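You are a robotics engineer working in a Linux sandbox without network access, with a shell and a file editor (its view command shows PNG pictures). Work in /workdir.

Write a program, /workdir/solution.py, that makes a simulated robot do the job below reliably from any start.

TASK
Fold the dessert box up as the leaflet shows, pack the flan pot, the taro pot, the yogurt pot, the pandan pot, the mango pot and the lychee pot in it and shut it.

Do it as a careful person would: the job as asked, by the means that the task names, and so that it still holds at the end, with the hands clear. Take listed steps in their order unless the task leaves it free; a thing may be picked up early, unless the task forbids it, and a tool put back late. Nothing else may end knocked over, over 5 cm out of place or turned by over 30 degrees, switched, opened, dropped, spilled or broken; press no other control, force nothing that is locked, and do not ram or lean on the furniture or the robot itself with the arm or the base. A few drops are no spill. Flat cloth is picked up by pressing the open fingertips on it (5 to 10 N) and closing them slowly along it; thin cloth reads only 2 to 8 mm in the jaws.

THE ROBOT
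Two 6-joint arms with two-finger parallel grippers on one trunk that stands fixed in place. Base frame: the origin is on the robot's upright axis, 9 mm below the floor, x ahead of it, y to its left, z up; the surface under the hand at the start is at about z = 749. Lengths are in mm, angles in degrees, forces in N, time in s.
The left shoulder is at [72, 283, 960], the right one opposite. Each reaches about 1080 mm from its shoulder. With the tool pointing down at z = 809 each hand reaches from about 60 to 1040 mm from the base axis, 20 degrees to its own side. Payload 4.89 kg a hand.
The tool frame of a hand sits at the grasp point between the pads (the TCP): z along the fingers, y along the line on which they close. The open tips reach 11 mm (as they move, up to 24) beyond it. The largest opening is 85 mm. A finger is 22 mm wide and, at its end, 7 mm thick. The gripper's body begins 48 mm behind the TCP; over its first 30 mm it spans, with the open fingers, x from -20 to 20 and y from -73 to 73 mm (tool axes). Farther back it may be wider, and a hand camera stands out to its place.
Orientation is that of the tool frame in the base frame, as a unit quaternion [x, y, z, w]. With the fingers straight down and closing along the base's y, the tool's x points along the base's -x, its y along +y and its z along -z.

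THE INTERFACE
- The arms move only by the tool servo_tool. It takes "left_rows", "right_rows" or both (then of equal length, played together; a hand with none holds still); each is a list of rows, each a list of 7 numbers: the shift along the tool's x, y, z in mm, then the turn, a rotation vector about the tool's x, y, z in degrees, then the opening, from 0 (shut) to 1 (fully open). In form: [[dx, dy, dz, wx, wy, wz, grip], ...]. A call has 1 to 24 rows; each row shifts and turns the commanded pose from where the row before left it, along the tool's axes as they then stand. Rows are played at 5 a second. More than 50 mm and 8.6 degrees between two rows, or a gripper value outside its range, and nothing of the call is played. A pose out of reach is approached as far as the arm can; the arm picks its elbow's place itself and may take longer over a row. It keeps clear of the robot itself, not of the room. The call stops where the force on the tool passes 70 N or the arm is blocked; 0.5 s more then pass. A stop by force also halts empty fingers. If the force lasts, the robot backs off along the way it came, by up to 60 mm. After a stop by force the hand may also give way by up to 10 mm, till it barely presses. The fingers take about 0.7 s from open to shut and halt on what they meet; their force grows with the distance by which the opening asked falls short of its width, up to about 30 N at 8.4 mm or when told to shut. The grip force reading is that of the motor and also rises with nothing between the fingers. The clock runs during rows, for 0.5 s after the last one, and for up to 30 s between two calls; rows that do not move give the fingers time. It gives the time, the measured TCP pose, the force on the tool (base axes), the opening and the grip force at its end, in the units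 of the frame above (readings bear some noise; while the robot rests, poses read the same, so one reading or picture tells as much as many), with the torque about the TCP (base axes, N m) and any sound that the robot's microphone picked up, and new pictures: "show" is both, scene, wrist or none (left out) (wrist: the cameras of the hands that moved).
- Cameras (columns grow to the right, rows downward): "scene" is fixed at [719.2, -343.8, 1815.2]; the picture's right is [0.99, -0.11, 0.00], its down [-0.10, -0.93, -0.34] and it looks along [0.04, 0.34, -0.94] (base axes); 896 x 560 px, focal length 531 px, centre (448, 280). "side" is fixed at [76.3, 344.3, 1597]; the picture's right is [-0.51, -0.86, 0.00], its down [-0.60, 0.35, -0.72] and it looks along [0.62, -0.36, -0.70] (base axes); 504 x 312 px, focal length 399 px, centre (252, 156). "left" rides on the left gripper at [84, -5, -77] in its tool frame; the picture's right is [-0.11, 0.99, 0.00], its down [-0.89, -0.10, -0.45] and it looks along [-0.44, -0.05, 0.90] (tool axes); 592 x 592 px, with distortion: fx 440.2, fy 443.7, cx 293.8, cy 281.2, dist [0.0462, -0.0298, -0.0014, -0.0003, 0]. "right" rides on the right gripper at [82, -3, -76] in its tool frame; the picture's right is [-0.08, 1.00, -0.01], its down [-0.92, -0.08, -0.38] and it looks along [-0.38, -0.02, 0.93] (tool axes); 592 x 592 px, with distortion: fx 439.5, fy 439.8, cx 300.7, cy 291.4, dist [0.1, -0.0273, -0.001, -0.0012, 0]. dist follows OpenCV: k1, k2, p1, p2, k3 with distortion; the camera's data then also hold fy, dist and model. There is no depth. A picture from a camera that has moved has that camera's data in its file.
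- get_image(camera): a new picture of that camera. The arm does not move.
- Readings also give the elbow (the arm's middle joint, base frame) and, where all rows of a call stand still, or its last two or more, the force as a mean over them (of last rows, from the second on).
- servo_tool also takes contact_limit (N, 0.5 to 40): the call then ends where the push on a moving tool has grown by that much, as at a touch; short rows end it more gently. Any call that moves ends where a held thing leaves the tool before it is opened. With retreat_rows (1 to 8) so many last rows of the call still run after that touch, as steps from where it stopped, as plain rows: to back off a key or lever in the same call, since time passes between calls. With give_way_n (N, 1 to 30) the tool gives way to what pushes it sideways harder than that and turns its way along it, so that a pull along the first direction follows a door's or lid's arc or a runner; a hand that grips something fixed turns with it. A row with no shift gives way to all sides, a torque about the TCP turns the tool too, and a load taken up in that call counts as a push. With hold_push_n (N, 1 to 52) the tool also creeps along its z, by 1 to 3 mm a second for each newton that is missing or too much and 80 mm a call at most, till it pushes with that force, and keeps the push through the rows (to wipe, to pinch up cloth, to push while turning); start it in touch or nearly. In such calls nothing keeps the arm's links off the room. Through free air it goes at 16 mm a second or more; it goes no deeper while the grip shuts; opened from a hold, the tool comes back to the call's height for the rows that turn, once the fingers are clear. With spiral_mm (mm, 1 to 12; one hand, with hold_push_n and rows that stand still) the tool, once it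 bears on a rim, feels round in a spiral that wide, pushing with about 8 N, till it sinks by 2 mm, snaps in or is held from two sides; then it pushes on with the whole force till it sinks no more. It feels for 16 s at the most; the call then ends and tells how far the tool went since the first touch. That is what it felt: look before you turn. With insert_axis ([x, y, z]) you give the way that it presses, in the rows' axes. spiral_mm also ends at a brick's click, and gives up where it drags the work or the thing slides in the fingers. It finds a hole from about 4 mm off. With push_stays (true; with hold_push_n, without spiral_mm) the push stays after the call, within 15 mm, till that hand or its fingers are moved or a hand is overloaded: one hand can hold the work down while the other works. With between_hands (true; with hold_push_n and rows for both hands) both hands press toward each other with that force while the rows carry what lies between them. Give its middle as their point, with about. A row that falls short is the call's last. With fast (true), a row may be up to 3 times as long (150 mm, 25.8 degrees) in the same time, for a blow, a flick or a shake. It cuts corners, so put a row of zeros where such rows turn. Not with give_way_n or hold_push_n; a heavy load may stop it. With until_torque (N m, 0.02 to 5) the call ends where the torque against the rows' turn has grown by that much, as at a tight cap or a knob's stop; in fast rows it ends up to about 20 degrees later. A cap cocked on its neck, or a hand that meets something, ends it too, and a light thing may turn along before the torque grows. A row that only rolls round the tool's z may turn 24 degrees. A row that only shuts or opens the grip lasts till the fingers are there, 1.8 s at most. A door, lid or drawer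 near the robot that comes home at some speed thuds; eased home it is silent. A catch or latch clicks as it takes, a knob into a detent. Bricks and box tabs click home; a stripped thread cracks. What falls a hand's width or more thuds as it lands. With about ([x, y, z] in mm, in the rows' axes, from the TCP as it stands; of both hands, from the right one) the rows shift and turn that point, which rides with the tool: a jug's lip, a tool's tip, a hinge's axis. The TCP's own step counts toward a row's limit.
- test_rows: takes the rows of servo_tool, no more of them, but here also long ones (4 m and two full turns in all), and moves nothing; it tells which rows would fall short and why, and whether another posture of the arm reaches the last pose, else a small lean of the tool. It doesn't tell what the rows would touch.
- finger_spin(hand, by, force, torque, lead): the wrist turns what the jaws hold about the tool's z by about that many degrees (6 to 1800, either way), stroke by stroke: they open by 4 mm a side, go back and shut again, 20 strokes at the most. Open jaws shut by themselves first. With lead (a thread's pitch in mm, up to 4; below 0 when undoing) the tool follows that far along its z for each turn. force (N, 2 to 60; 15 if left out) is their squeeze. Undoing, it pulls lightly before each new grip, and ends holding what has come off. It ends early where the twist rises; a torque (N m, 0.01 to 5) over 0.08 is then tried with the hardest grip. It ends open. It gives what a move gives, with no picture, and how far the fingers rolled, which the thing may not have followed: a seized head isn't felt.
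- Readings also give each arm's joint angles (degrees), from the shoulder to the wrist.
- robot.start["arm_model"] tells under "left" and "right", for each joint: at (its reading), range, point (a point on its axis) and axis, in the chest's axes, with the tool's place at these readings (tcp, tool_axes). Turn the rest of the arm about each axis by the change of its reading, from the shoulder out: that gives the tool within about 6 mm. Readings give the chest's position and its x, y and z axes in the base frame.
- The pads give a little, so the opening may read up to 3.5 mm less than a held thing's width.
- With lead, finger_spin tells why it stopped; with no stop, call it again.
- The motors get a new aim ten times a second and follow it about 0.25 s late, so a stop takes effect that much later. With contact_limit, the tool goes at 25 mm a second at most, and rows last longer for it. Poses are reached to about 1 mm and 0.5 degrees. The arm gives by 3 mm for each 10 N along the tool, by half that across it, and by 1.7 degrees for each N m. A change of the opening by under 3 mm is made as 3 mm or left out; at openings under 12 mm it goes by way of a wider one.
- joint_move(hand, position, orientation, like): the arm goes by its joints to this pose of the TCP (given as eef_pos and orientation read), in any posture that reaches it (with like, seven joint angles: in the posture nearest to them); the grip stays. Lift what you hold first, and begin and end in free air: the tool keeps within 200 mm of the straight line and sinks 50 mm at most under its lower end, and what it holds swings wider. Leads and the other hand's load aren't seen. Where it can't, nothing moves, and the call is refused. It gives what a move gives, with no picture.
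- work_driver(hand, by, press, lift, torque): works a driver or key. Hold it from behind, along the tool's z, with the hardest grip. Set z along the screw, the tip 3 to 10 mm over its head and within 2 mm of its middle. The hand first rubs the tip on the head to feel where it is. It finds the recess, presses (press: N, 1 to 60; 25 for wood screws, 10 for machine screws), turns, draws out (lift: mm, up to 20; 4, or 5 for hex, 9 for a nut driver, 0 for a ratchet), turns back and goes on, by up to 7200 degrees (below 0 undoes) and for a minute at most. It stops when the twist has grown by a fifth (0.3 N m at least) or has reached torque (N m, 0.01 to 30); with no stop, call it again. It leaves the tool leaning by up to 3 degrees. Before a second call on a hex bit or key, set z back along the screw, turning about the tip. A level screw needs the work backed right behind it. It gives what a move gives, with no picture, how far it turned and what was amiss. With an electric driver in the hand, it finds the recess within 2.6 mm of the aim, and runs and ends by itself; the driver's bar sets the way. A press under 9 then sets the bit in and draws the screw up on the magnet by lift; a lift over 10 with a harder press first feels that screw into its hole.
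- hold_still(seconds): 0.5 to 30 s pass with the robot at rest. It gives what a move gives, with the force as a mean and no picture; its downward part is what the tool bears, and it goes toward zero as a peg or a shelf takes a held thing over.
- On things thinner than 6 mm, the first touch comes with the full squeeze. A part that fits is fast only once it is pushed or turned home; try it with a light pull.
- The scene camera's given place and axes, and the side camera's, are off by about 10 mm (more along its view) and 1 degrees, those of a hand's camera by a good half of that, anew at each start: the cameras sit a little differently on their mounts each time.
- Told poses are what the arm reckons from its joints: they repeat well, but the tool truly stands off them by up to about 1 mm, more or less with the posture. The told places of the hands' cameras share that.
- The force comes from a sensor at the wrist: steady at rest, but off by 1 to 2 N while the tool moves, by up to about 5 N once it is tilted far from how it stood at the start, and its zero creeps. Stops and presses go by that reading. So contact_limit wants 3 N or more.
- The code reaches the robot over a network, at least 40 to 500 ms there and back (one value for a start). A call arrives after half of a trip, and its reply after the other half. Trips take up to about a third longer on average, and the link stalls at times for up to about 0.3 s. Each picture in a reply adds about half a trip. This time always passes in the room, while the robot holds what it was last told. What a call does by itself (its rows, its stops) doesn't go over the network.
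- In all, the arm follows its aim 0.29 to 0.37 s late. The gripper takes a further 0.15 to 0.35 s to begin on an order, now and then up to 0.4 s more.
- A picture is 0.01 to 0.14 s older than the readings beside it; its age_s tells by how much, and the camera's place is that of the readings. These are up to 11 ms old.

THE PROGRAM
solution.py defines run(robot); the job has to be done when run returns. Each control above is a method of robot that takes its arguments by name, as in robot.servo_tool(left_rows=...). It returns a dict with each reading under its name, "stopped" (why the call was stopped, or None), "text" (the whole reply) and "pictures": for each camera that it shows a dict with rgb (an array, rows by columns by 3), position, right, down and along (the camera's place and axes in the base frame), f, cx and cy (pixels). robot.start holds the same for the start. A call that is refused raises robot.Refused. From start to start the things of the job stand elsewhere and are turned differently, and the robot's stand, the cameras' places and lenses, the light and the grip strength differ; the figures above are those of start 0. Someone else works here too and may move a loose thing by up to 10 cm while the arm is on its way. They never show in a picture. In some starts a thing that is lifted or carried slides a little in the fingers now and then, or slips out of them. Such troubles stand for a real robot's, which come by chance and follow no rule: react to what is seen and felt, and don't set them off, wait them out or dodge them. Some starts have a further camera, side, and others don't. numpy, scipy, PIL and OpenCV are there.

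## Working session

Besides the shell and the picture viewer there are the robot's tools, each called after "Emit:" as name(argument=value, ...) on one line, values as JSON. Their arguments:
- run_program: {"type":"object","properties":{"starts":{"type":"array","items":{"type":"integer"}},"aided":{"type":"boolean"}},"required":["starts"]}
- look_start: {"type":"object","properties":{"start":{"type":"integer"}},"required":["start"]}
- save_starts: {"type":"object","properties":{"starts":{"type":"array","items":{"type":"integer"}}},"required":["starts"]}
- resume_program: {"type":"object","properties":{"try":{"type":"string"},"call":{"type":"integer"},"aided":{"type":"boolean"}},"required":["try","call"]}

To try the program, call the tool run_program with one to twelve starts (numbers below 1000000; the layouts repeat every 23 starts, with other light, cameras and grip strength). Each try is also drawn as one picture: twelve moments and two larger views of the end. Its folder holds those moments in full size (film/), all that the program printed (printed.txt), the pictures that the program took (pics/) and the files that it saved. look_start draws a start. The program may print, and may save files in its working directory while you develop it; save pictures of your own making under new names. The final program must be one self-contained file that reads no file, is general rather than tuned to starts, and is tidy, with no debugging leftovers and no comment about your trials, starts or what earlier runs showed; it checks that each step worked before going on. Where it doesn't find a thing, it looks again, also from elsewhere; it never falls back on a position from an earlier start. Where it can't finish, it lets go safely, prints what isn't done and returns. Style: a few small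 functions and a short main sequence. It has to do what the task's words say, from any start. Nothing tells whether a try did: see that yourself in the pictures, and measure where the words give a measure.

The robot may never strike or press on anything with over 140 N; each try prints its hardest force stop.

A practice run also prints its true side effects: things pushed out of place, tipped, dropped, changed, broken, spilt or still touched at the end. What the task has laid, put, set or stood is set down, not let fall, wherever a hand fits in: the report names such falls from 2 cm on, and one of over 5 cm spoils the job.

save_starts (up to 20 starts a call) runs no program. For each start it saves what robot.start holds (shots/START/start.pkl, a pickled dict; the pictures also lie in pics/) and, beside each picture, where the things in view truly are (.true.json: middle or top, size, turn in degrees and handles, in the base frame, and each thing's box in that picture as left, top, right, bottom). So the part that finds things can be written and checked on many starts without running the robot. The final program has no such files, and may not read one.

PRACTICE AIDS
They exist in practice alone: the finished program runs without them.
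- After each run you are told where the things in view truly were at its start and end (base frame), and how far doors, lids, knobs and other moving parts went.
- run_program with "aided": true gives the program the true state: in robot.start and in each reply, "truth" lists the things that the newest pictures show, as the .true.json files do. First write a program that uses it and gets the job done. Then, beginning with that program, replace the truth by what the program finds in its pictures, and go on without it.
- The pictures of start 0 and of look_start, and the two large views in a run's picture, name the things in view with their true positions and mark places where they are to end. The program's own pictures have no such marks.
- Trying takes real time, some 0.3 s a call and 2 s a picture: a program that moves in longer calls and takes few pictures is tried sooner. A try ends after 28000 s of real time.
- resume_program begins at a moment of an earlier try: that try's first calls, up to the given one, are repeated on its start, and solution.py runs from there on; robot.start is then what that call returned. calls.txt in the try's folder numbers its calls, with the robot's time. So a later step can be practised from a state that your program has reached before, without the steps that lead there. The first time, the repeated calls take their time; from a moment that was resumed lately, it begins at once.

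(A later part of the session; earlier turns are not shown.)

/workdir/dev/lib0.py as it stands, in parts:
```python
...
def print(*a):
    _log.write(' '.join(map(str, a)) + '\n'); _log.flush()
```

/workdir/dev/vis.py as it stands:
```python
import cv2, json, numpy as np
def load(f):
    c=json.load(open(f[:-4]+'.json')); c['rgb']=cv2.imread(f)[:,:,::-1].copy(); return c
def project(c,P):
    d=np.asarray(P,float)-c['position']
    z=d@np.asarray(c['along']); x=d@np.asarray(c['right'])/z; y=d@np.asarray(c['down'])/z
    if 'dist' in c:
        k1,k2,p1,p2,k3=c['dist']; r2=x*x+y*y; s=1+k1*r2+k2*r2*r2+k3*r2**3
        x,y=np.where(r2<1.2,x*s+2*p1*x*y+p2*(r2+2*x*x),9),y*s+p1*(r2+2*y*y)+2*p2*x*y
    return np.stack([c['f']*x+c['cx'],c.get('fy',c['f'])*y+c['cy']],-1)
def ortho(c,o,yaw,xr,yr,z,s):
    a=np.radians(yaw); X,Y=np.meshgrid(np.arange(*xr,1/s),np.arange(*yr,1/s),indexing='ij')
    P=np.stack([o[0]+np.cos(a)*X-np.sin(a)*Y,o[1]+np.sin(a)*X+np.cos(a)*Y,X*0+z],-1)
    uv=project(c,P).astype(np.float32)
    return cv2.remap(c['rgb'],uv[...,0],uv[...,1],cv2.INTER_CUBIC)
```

```bash
cd /workdir && ls runs/031_start0 runs/031_start0/pics | head -60; python3 -c "
import pickle,numpy as np
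d=pickle.load(open('runs/031_start0/data.pkl','rb'))
for t,h,p in d['shots']: print(t,h,{k:(v if k!='rgb' else v.shape) for k,v in p.items()})
for n,t in d['T'].items(): print(n,t)
print(d['touch'],d['press'])
"; nproc; free -g
```

```text
runs/031_start0:
calls.txt
data.pkl
film
film.png
log.txt
pics
printed.txt
solution.py

runs/031_start0/pics:
000_left.json
000_left.png
000_right.json
000_right.png
000_scene.json
000_scene.png
000_side.json
000_side.png
002_left.json
002_left.png
003_right.json
003_right.png
006_left.json
006_left.png
007_right.json
007_right.png
009_left.json
009_left.png
010_right.json
010_right.png
013_left.json
013_left.png
014_right.json
014_right.png
016_left.json
016_left.png
019_right.json
019_right.png
023_left.json
023_left.png
025_right.json
025_right.png
035_right.json
035_right.png
039_left.json
039_left.png
041_scene.json
041_scene.png
survey left {'position': array([ 645.1,  698.3, 1208.5]), 'right': array([ 0.993 , -0.1181, -0.0032]), 'down': array([-0.1042, -0.8879,  0.448 ]), 'along': array([-0.0557, -0.4446, -0.894 ]), 'f': 440.2, 'cx': 293.8, 'cy': 281.2, 'fy': 443.7, 'dist': array([ 0.0462, -0.0298, -0.0014, -0.0003,  0.    ]), 'model': 'radial', 'age_s': 0.046, 'rgb': (592, 592, 3)}
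survey right {'position': array([ 652.2, -697.1, 1206.5]), 'right': array([-0.9971,  0.0754,  0.0101]), 'down': array([0.0736, 0.9229, 0.3779]), 'along': array([ 0.0192,  0.3775, -0.9259]), 'f': 439.5, 'cx': 300.7, 'cy': 291.4, 'fy': 439.8, 'dist': array([ 0.1   , -0.0273, -0.001 , -0.0012,  0.    ]), 'model': 'radial', 'age_s': 0.036, 'rgb': (592, 592, 3)}
survey left {'position': array([ 815.6,  697.4, 1208.5]), 'right': array([ 0.9931, -0.1175, -0.0032]), 'down': array([-0.1037, -0.8882,  0.4476]), 'along': array([-0.0554, -0.4441, -0.8942]), 'f': 440.2, 'cx': 293.8, 'cy': 281.2, 'fy': 443.7, 'dist': array([ 0.0462, -0.0298, -0.0014, -0.0003,  0.    ]), 'model': 'radial', 'age_s': 0.038, 'rgb': (592, 592, 3)}
survey right {'position': array([ 822.2, -696.5, 1206.8]), 'right': array([-0.9971,  0.0754,  0.0105]), 'down': array([0.0738, 0.9227, 0.3783]), 'along': array([ 0.0188,  0.3781, -0.9255]), 'f': 439.5, 'cx': 300.7, 'cy': 291.4, 'fy': 439.8, 'dist': array([ 0.1   , -0.0273, -0.001 , -0.0012,  0.    ]), 'model': 'radial', 'age_s': 0.051, 'rgb': (592, 592, 3)}
survey left {'position': array([ 814.6,  337.7, 1208.7]), 'right': array([ 0.9931, -0.1176, -0.0031]), 'down': array([-0.1038, -0.8882,  0.4474]), 'along': array([-0.0554, -0.444 , -0.8943]), 'f': 440.2, 'cx': 293.8, 'cy': 281.2, 'fy': 443.7, 'dist': array([ 0.0462, -0.0298, -0.0014, -0.0003,  0.    ]), 'model': 'radial', 'age_s': 0.04, 'rgb': (592, 592, 3)}
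survey right {'position': array([ 821.7, -336.7, 1206.5]), 'right': array([-0.9972,  0.0753,  0.0101]), 'down': array([0.0735, 0.9224, 0.3793]), 'along': array([ 0.0192,  0.3789, -0.9252]), 'f': 439.5, 'cx': 300.7, 'cy': 291.4, 'fy': 439.8, 'dist': array([ 0.1   , -0.0273, -0.001 , -0.0012,  0.    ]), 'model': 'radial', 'age_s': 0.02, 'rgb': (592, 592, 3)}
survey left {'position': array([ 644.6,  338.3, 1207.9]), 'right': array([ 0.9931, -0.1179, -0.0032]), 'down': array([-0.1041, -0.8881,  0.4478]), 'along': array([-0.0556, -0.4443, -0.8941]), 'f': 440.2, 'cx': 293.8, 'cy': 281.2, 'fy': 443.7, 'dist': array([ 0.0462, -0.0298, -0.0014, -0.0003,  0.    ]), 'model': 'radial', 'age_s': 0.035, 'rgb': (592, 592, 3)}
survey right {'position': array([ 652.3, -337.3, 1206.5]), 'right': array([-0.997 ,  0.0759,  0.0149]), 'down': array([0.0758, 0.9225, 0.3784]), 'along': array([ 0.015 ,  0.3784, -0.9255]), 'f': 439.5, 'cx': 300.7, 'cy': 291.4, 'fy': 439.8, 'dist': array([ 0.1   , -0.0273, -0.001 , -0.0012,  0.    ]), 'model': 'radial', 'age_s': 0.049, 'rgb': (592, 592, 3)}
low left {'position': array([ 763.7,  258.3, 1028.2]), 'right': array([ 0.9218, -0.3875, -0.004 ]), 'down': array([-0.3455, -0.8264,  0.4446]), 'along': array([-0.1756, -0.4084, -0.8957]), 'f': 440.2, 'cx': 293.8, 'cy': 281.2, 'fy': 443.7, 'dist': array([ 0.0462, -0.0298, -0.0014, -0.0003,  0.    ]), 'model': 'radial', 'age_s': 0.034, 'rgb': (592, 592, 3)}
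low right {'position': array([ 866.9, -247.5, 1026. ]), 'right': array([-0.9841, -0.1772,  0.0118]), 'down': array([-0.1598,  0.9128,  0.3758]), 'along': array([-0.0774,  0.368 , -0.9266]), 'f': 439.5, 'cx': 300.7, 'cy': 291.4, 'fy': 439.8, 'dist': array([ 0.1   , -0.0273, -0.001 , -0.0012,  0.    ]), 'model': 'radial', 'age_s': 0.04, 'rgb': (592, 592, 3)}
low left {'position': array([ 747.1,  112.8, 1029.7]), 'right': array([-0.838 ,  0.5455, -0.0035]), 'down': array([0.4873, 0.7514, 0.4448]), 'along': array([ 0.2453,  0.371 , -0.8956]), 'f': 440.2, 'cx': 293.8, 'cy': 281.2, 'fy': 443.7, 'dist': array([ 0.0462, -0.0298, -0.0014, -0.0003,  0.    ]), 'model': 'radial', 'age_s': 0.042, 'rgb': (592, 592, 3)}
low right {'position': array([ 840. , -110.7, 1024.4]), 'right': array([0.9403, 0.3401, 0.0119]), 'down': array([ 0.3105, -0.8718,  0.3788]), 'along': array([ 0.1393, -0.3526, -0.9254]), 'f': 439.5, 'cx': 300.7, 'cy': 291.4, 'fy': 439.8, 'dist': array([ 0.1   , -0.0273, -0.001 , -0.0012,  0.    ]), 'model': 'radial', 'age_s': 0.028, 'rgb': (592, 592, 3)}
pot right {'position': array([ 701.8, -336.1,  906.2]), 'right': array([-0.9962, -0.0848,  0.0155]), 'down': array([-0.0728,  0.9238,  0.3758]), 'along': array([-0.0462,  0.3733, -0.9265]), 'f': 439.5, 'cx': 300.7, 'cy': 291.4, 'fy': 439.8, 'dist': array([ 0.1   , -0.0273, -0.001 , -0.0012,  0.    ]), 'model': 'radial', 'age_s': 0.049, 'rgb': (592, 592, 3)}
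pot left {'position': array([776. , 492.6, 907. ]), 'right': array([ 0.9989, -0.0475, -0.0059]), 'down': array([-0.0398, -0.8934,  0.4475]), 'along': array([-0.0265, -0.4467, -0.8943]), 'f': 440.2, 'cx': 293.8, 'cy': 281.2, 'fy': 443.7, 'dist': array([ 0.0462, -0.0298, -0.0014, -0.0003,  0.    ]), 'model': 'radial', 'age_s': 0.034, 'rgb': (592, 592, 3)}
scene scene {'position': array([ 719.2, -343.8, 1815.2]), 'right': array([ 0.9943, -0.1066,  0.    ]), 'down': array([-0.1001, -0.9342, -0.3424]), 'along': array([ 0.0365,  0.3404, -0.9396]), 'f': 531.3, 'cx': 448.0, 'cy': 280.0, 'age_s': 0.065, 'rgb': (560, 896, 3)}
dessert box {'name': 'dessert box', 'centre': [788.0, 56.0, 751.0], 'size': [212.0, 148.0, 3.0], 'yaw': -161.0, 'tilt': 0, 'foot_top_z': [749.0, 752.0]}
flan pot {'name': 'flan pot', 'centre': [696.0, -315.0, 761.0], 'size': [47.0, 47.0, 24.0], 'yaw': 79.0, 'tilt': 0, 'foot_top_z': [749.0, 773.0]}
inside {'name': 'dessert box inside', 'top': [789.0, 54.0, 752.0], 'size': [186.0, 111.0], 'yaw': -161.0}
taro pot {'name': 'taro pot', 'centre': [584.0, 251.0, 761.0], 'size': [47.0, 47.0, 24.0], 'yaw': 36.0, 'tilt': 0, 'foot_top_z': [749.0, 773.0]}
yogurt pot {'name': 'yogurt pot', 'centre': [782.0, 470.0, 761.0], 'size': [47.0, 47.0, 24.0], 'yaw': -134.0, 'tilt': 0, 'foot_top_z': [749.0, 773.0]}
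pandan pot {'name': 'pandan pot', 'centre': [647.0, 366.0, 761.0], 'size': [47.0, 47.0, 24.0], 'yaw': -178.0, 'tilt': 0, 'foot_top_z': [749.0, 773.0]}
mango pot {'name': 'mango pot', 'centre': [830.0, -280.0, 761.0], 'size': [47.0, 47.0, 24.0], 'yaw': 77.0, 'tilt': 0, 'foot_top_z': [749.0, 773.0]}
lychee pot {'name': 'lychee pot', 'centre': [931.0, -278.0, 761.0], 'size': [47.0, 47.0, 24.0], 'yaw': 177.0, 'tilt': 0, 'foot_top_z': [749.0, 773.0]}
right lid wing {'name': 'dessert box right lid wing', 'centre': [737.0, -171.0, 751.0], 'handles': [[725.0, -189.0, 751.0]], 'moves': 'turns', 'axis': [-0.32, 0.95, 0.0], 'pivot': [754.0, -162.0, 751.0], 'now': 0.0, 'shut_open': [90.0, 0.0]}
right back ear {'name': 'dessert box right back ear', 'centre': [695.0, -81.0, 751.0], 'handles': [[706.0, -101.0, 751.0]], 'moves': 'turns', 'axis': [-0.95, -0.32, 0.0], 'pivot': [685.0, -54.0, 751.0], 'now': 0.0, 'shut_open': [90.0, 0.0]}
lid {'name': 'dessert box lid', 'centre': [851.0, -130.0, 751.0], 'moves': 'turns', 'axis': [-0.95, -0.32, 0.0], 'pivot': [829.0, -64.0, 751.0], 'now': -0.0, 'shut_open': [90.0, 0.0]}
lid flap {'name': 'dessert box lid flap', 'centre': [879.0, -215.0, 751.0], 'handles': [[884.0, -229.0, 751.0]], 'moves': 'turns', 'axis': [-0.95, -0.32, 0.0], 'pivot': [873.0, -195.0, 751.0], 'now': 0.0, 'shut_open': [90.0, 0.0]}
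right side {'name': 'dessert box right side', 'centre': [663.0, 13.0, 751.0], 'moves': 'turns', 'axis': [-0.32, 0.95, 0.0], 'pivot': [688.0, 22.0, 751.0], 'now': 0.0, 'shut_open': [90.0, 0.0]}
back wall {'name': 'dessert box back wall', 'centre': [820.0, -39.0, 751.0], 'moves': 'turns', 'axis': [-0.95, -0.32, 0.0], 'pivot': [812.0, -15.0, 751.0], 'now': 0.0, 'shut_open': [90.0, 0.0]}
inner wall {'name': 'dessert box inner wall', 'centre': [738.0, 206.0, 751.0], 'handles': [[732.0, 222.0, 751.0]], 'moves': 'turns', 'axis': [0.95, 0.32, 0.0], 'pivot': [746.0, 181.0, 751.0], 'now': -0.0, 'shut_open': [90.0, 0.0]}
wall top {'name': 'dessert box wall top', 'centre': [747.0, 178.0, 751.0], 'moves': 'turns', 'axis': [0.95, 0.32, 0.0], 'pivot': [748.0, 175.0, 751.0], 'now': -0.0, 'shut_open': [90.0, 0.0]}
left front ear {'name': 'dessert box left front ear', 'centre': [881.0, 195.0, 751.0], 'handles': [[864.0, 215.0, 751.0]], 'moves': 'turns', 'axis': [0.95, 0.32, 0.0], 'pivot': [892.0, 165.0, 751.0], 'now': 0.0, 'shut_open': [90.0, 0.0]}
front wall {'name': 'dessert box front wall', 'centre': [756.0, 151.0, 751.0], 'moves': 'turns', 'axis': [0.95, 0.32, 0.0], 'pivot': [765.0, 126.0, 751.0], 'now': 0.0, 'shut_open': [90.0, 0.0]}
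left side {'name': 'dessert box left side', 'centre': [914.0, 98.0, 751.0], 'moves': 'turns', 'axis': [0.32, -0.95, 0.0], 'pivot': [889.0, 89.0, 751.0], 'now': 0.0, 'shut_open': [90.0, 0.0]}
right front ear {'name': 'dessert box right front ear', 'centre': [630.0, 111.0, 751.0], 'handles': [[626.0, 135.0, 751.0]], 'moves': 'turns', 'axis': [0.95, 0.32, 0.0], 'pivot': [640.0, 80.0, 751.0], 'now': 0.0, 'shut_open': [90.0, 0.0]}
left lid wing {'name': 'dessert box left lid wing', 'centre': [966.0, -94.0, 751.0], 'handles': [[986.0, -101.0, 751.0]], 'moves': 'turns', 'axis': [0.32, -0.95, 0.0], 'pivot': [947.0, -97.0, 751.0], 'now': 0.0, 'shut_open': [90.0, 0.0]}
left back ear {'name': 'dessert box left back ear', 'centre': [945.0, 3.0, 751.0], 'handles': [[943.0, -21.0, 751.0]], 'moves': 'turns', 'axis': [-0.95, -0.32, 0.0], 'pivot': [937.0, 31.0, 751.0], 'now': 0.0, 'shut_open': [90.0, 0.0]}
leaflet {'name': 'leaflet', 'centre': [1149.0, -28.0, 882.0], 'size': [420.0, 193.0, 265.0], 'yaw': -64.0, 'tilt': 0, 'foot_top_z': [749.0, 1015.0]}
751.6758033911842 751.3758520394802
2
               total        used        free      shared  buff/cache   available
Mem:               3           0           3           0           0           3
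Swap:              0           0           0
```

View /workdir/start0/pics/000_scene.png

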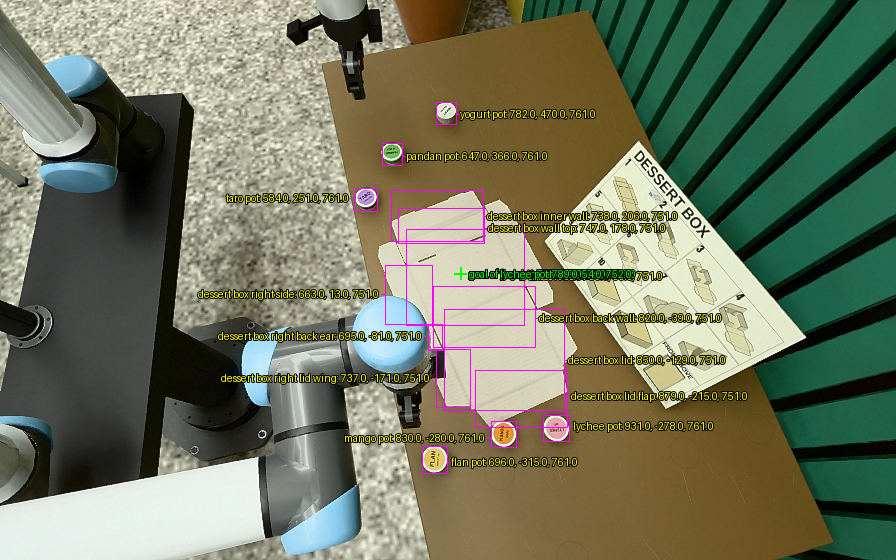

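```bash
cd /workdir && ls tmp | head -80; ls shots/0/pics; cat > dev/lookdata.py <<'E'
import pickle,sys,numpy as np,cv2
sys.path.insert(0,'dev')
from vis import *
def data(n):
    import glob
    return pickle.load(open(sorted(glob.glob(f'/workdir/runs/*_start{n}/data.pkl'))[0],'rb'))
if __name__=='__main__':
    n=int(sys.argv[1]); d=data(n)
    ims=[cv2.resize(p['rgb'][:,:,::-1],(400,400)) for t,h,p in d['shots'] if t in('survey','low')]
    cv2.imwrite('tmp/a.png',np.vstack([np.hstack(ims[i:i+4]) for i in (0,4,8)]))
E
python3 dev/lookdata.py 3
```

```text
a.png
leaf.png
m0.png
m1.png
000_left.json
000_left.png
000_left.true.json
000_right.json
000_right.png
000_right.true.json
000_scene.json
000_scene.png
000_scene.true.json
000_side.json
000_side.png
000_side.true.json
```

View /workdir/tmp/a.png

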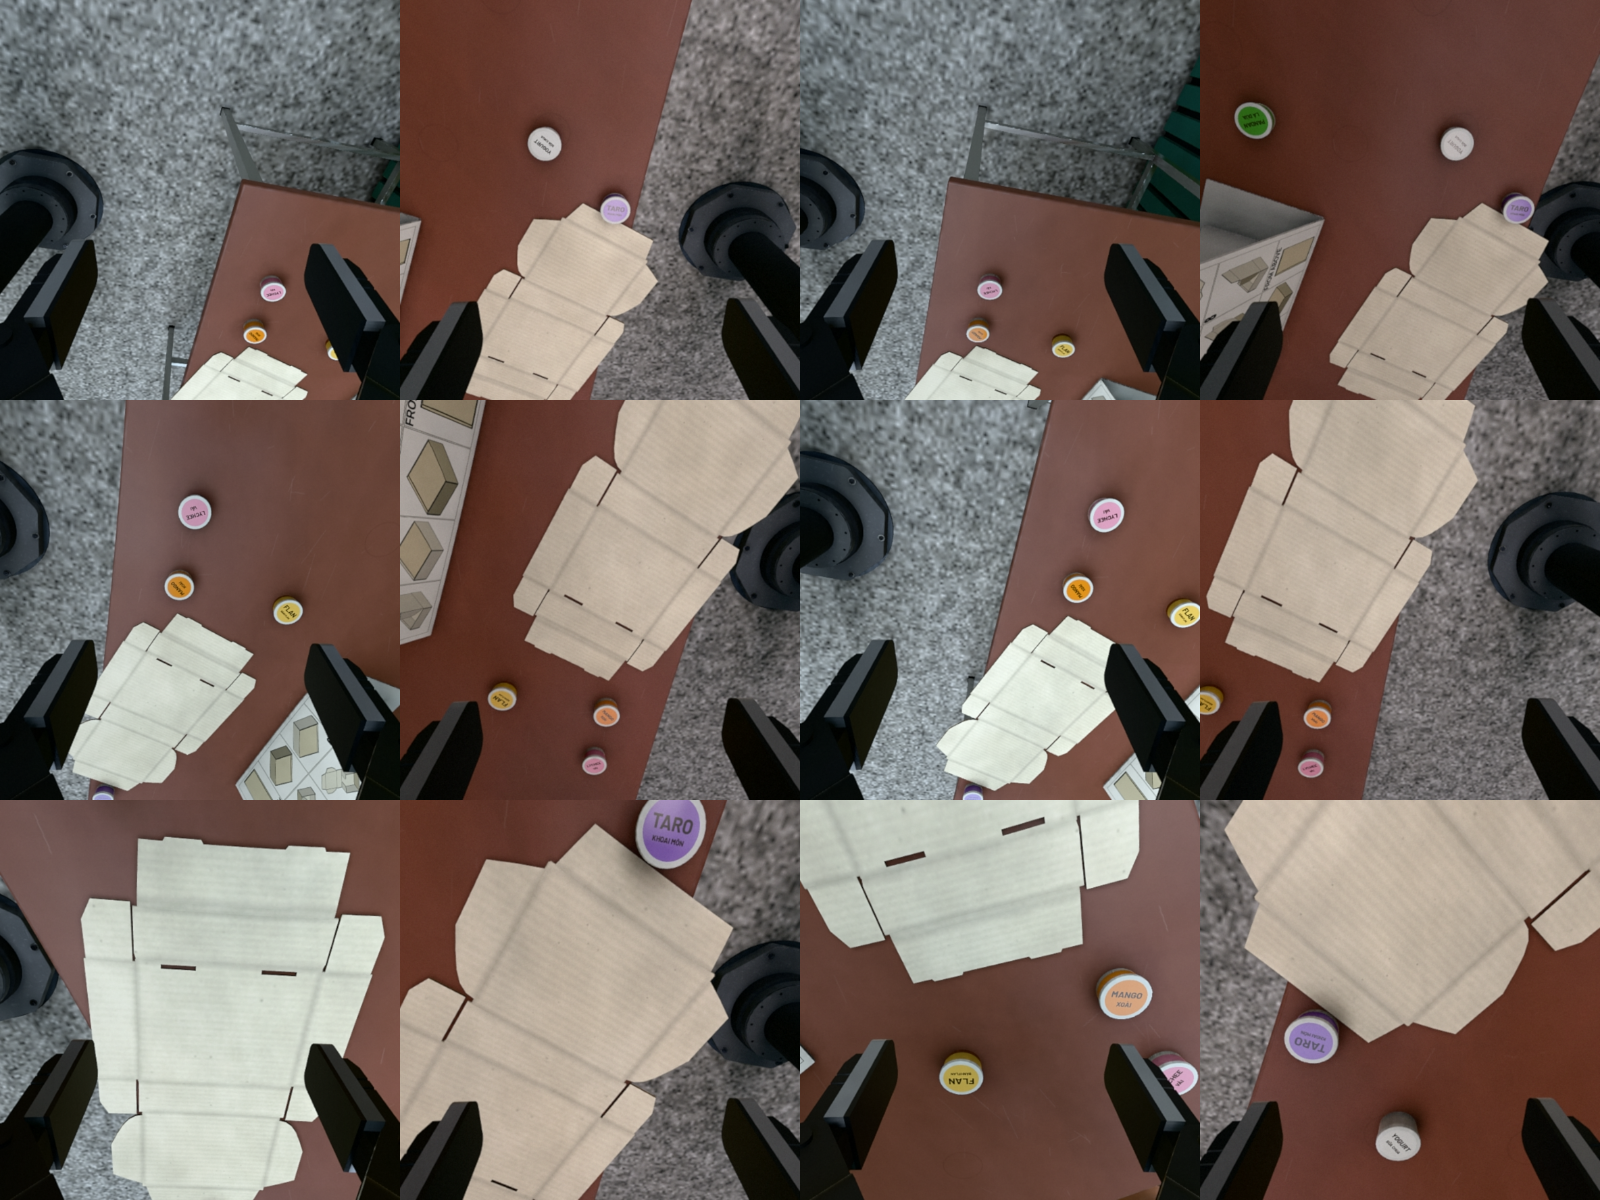

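```bash
cd /workdir && cat > tmp/o1.py <<'E'
import sys; sys.path.insert(0,'dev')
from lookdata import *
ims=[]
for n in (0,3):
    d=data(n); T=d['T']; b=T['dessert box']
    a=np.array(T['lid flap']['pivot'])-T['inner wall']['pivot']; yaw=np.degrees(np.arctan2(a[1],a[0]))-90
    low=[p for t,h,p in d['shots'] if t=='low']
    A=ortho(low[0],b['centre'],yaw,(-175,175),(-215,100),d['touch']+.7,2.8)
    B=ortho(low[1],b['centre'],yaw,(-175,175),(100,345),d['touch']+.7,2.8)
    im=np.hstack([A,B])[:,:,::-1].copy()
    for v in range(-200,350,50): cv2.line(im,(int((v+215)*2.8),0),(int((v+215)*2.8),10),(0,255,0)); cv2.putText(im,str(v),(int((v+215)*2.8),22),0,.4,(0,255,0))
    ims.append(im[:560] if n==0 else im[420:]); print(b['size'])
cv2.imwrite('tmp/a.png',np.vstack(ims))
E
python3 tmp/o1.py
```

```text
[212.0, 148.0, 3.0]
[188.0, 161.0, 3.0]
```

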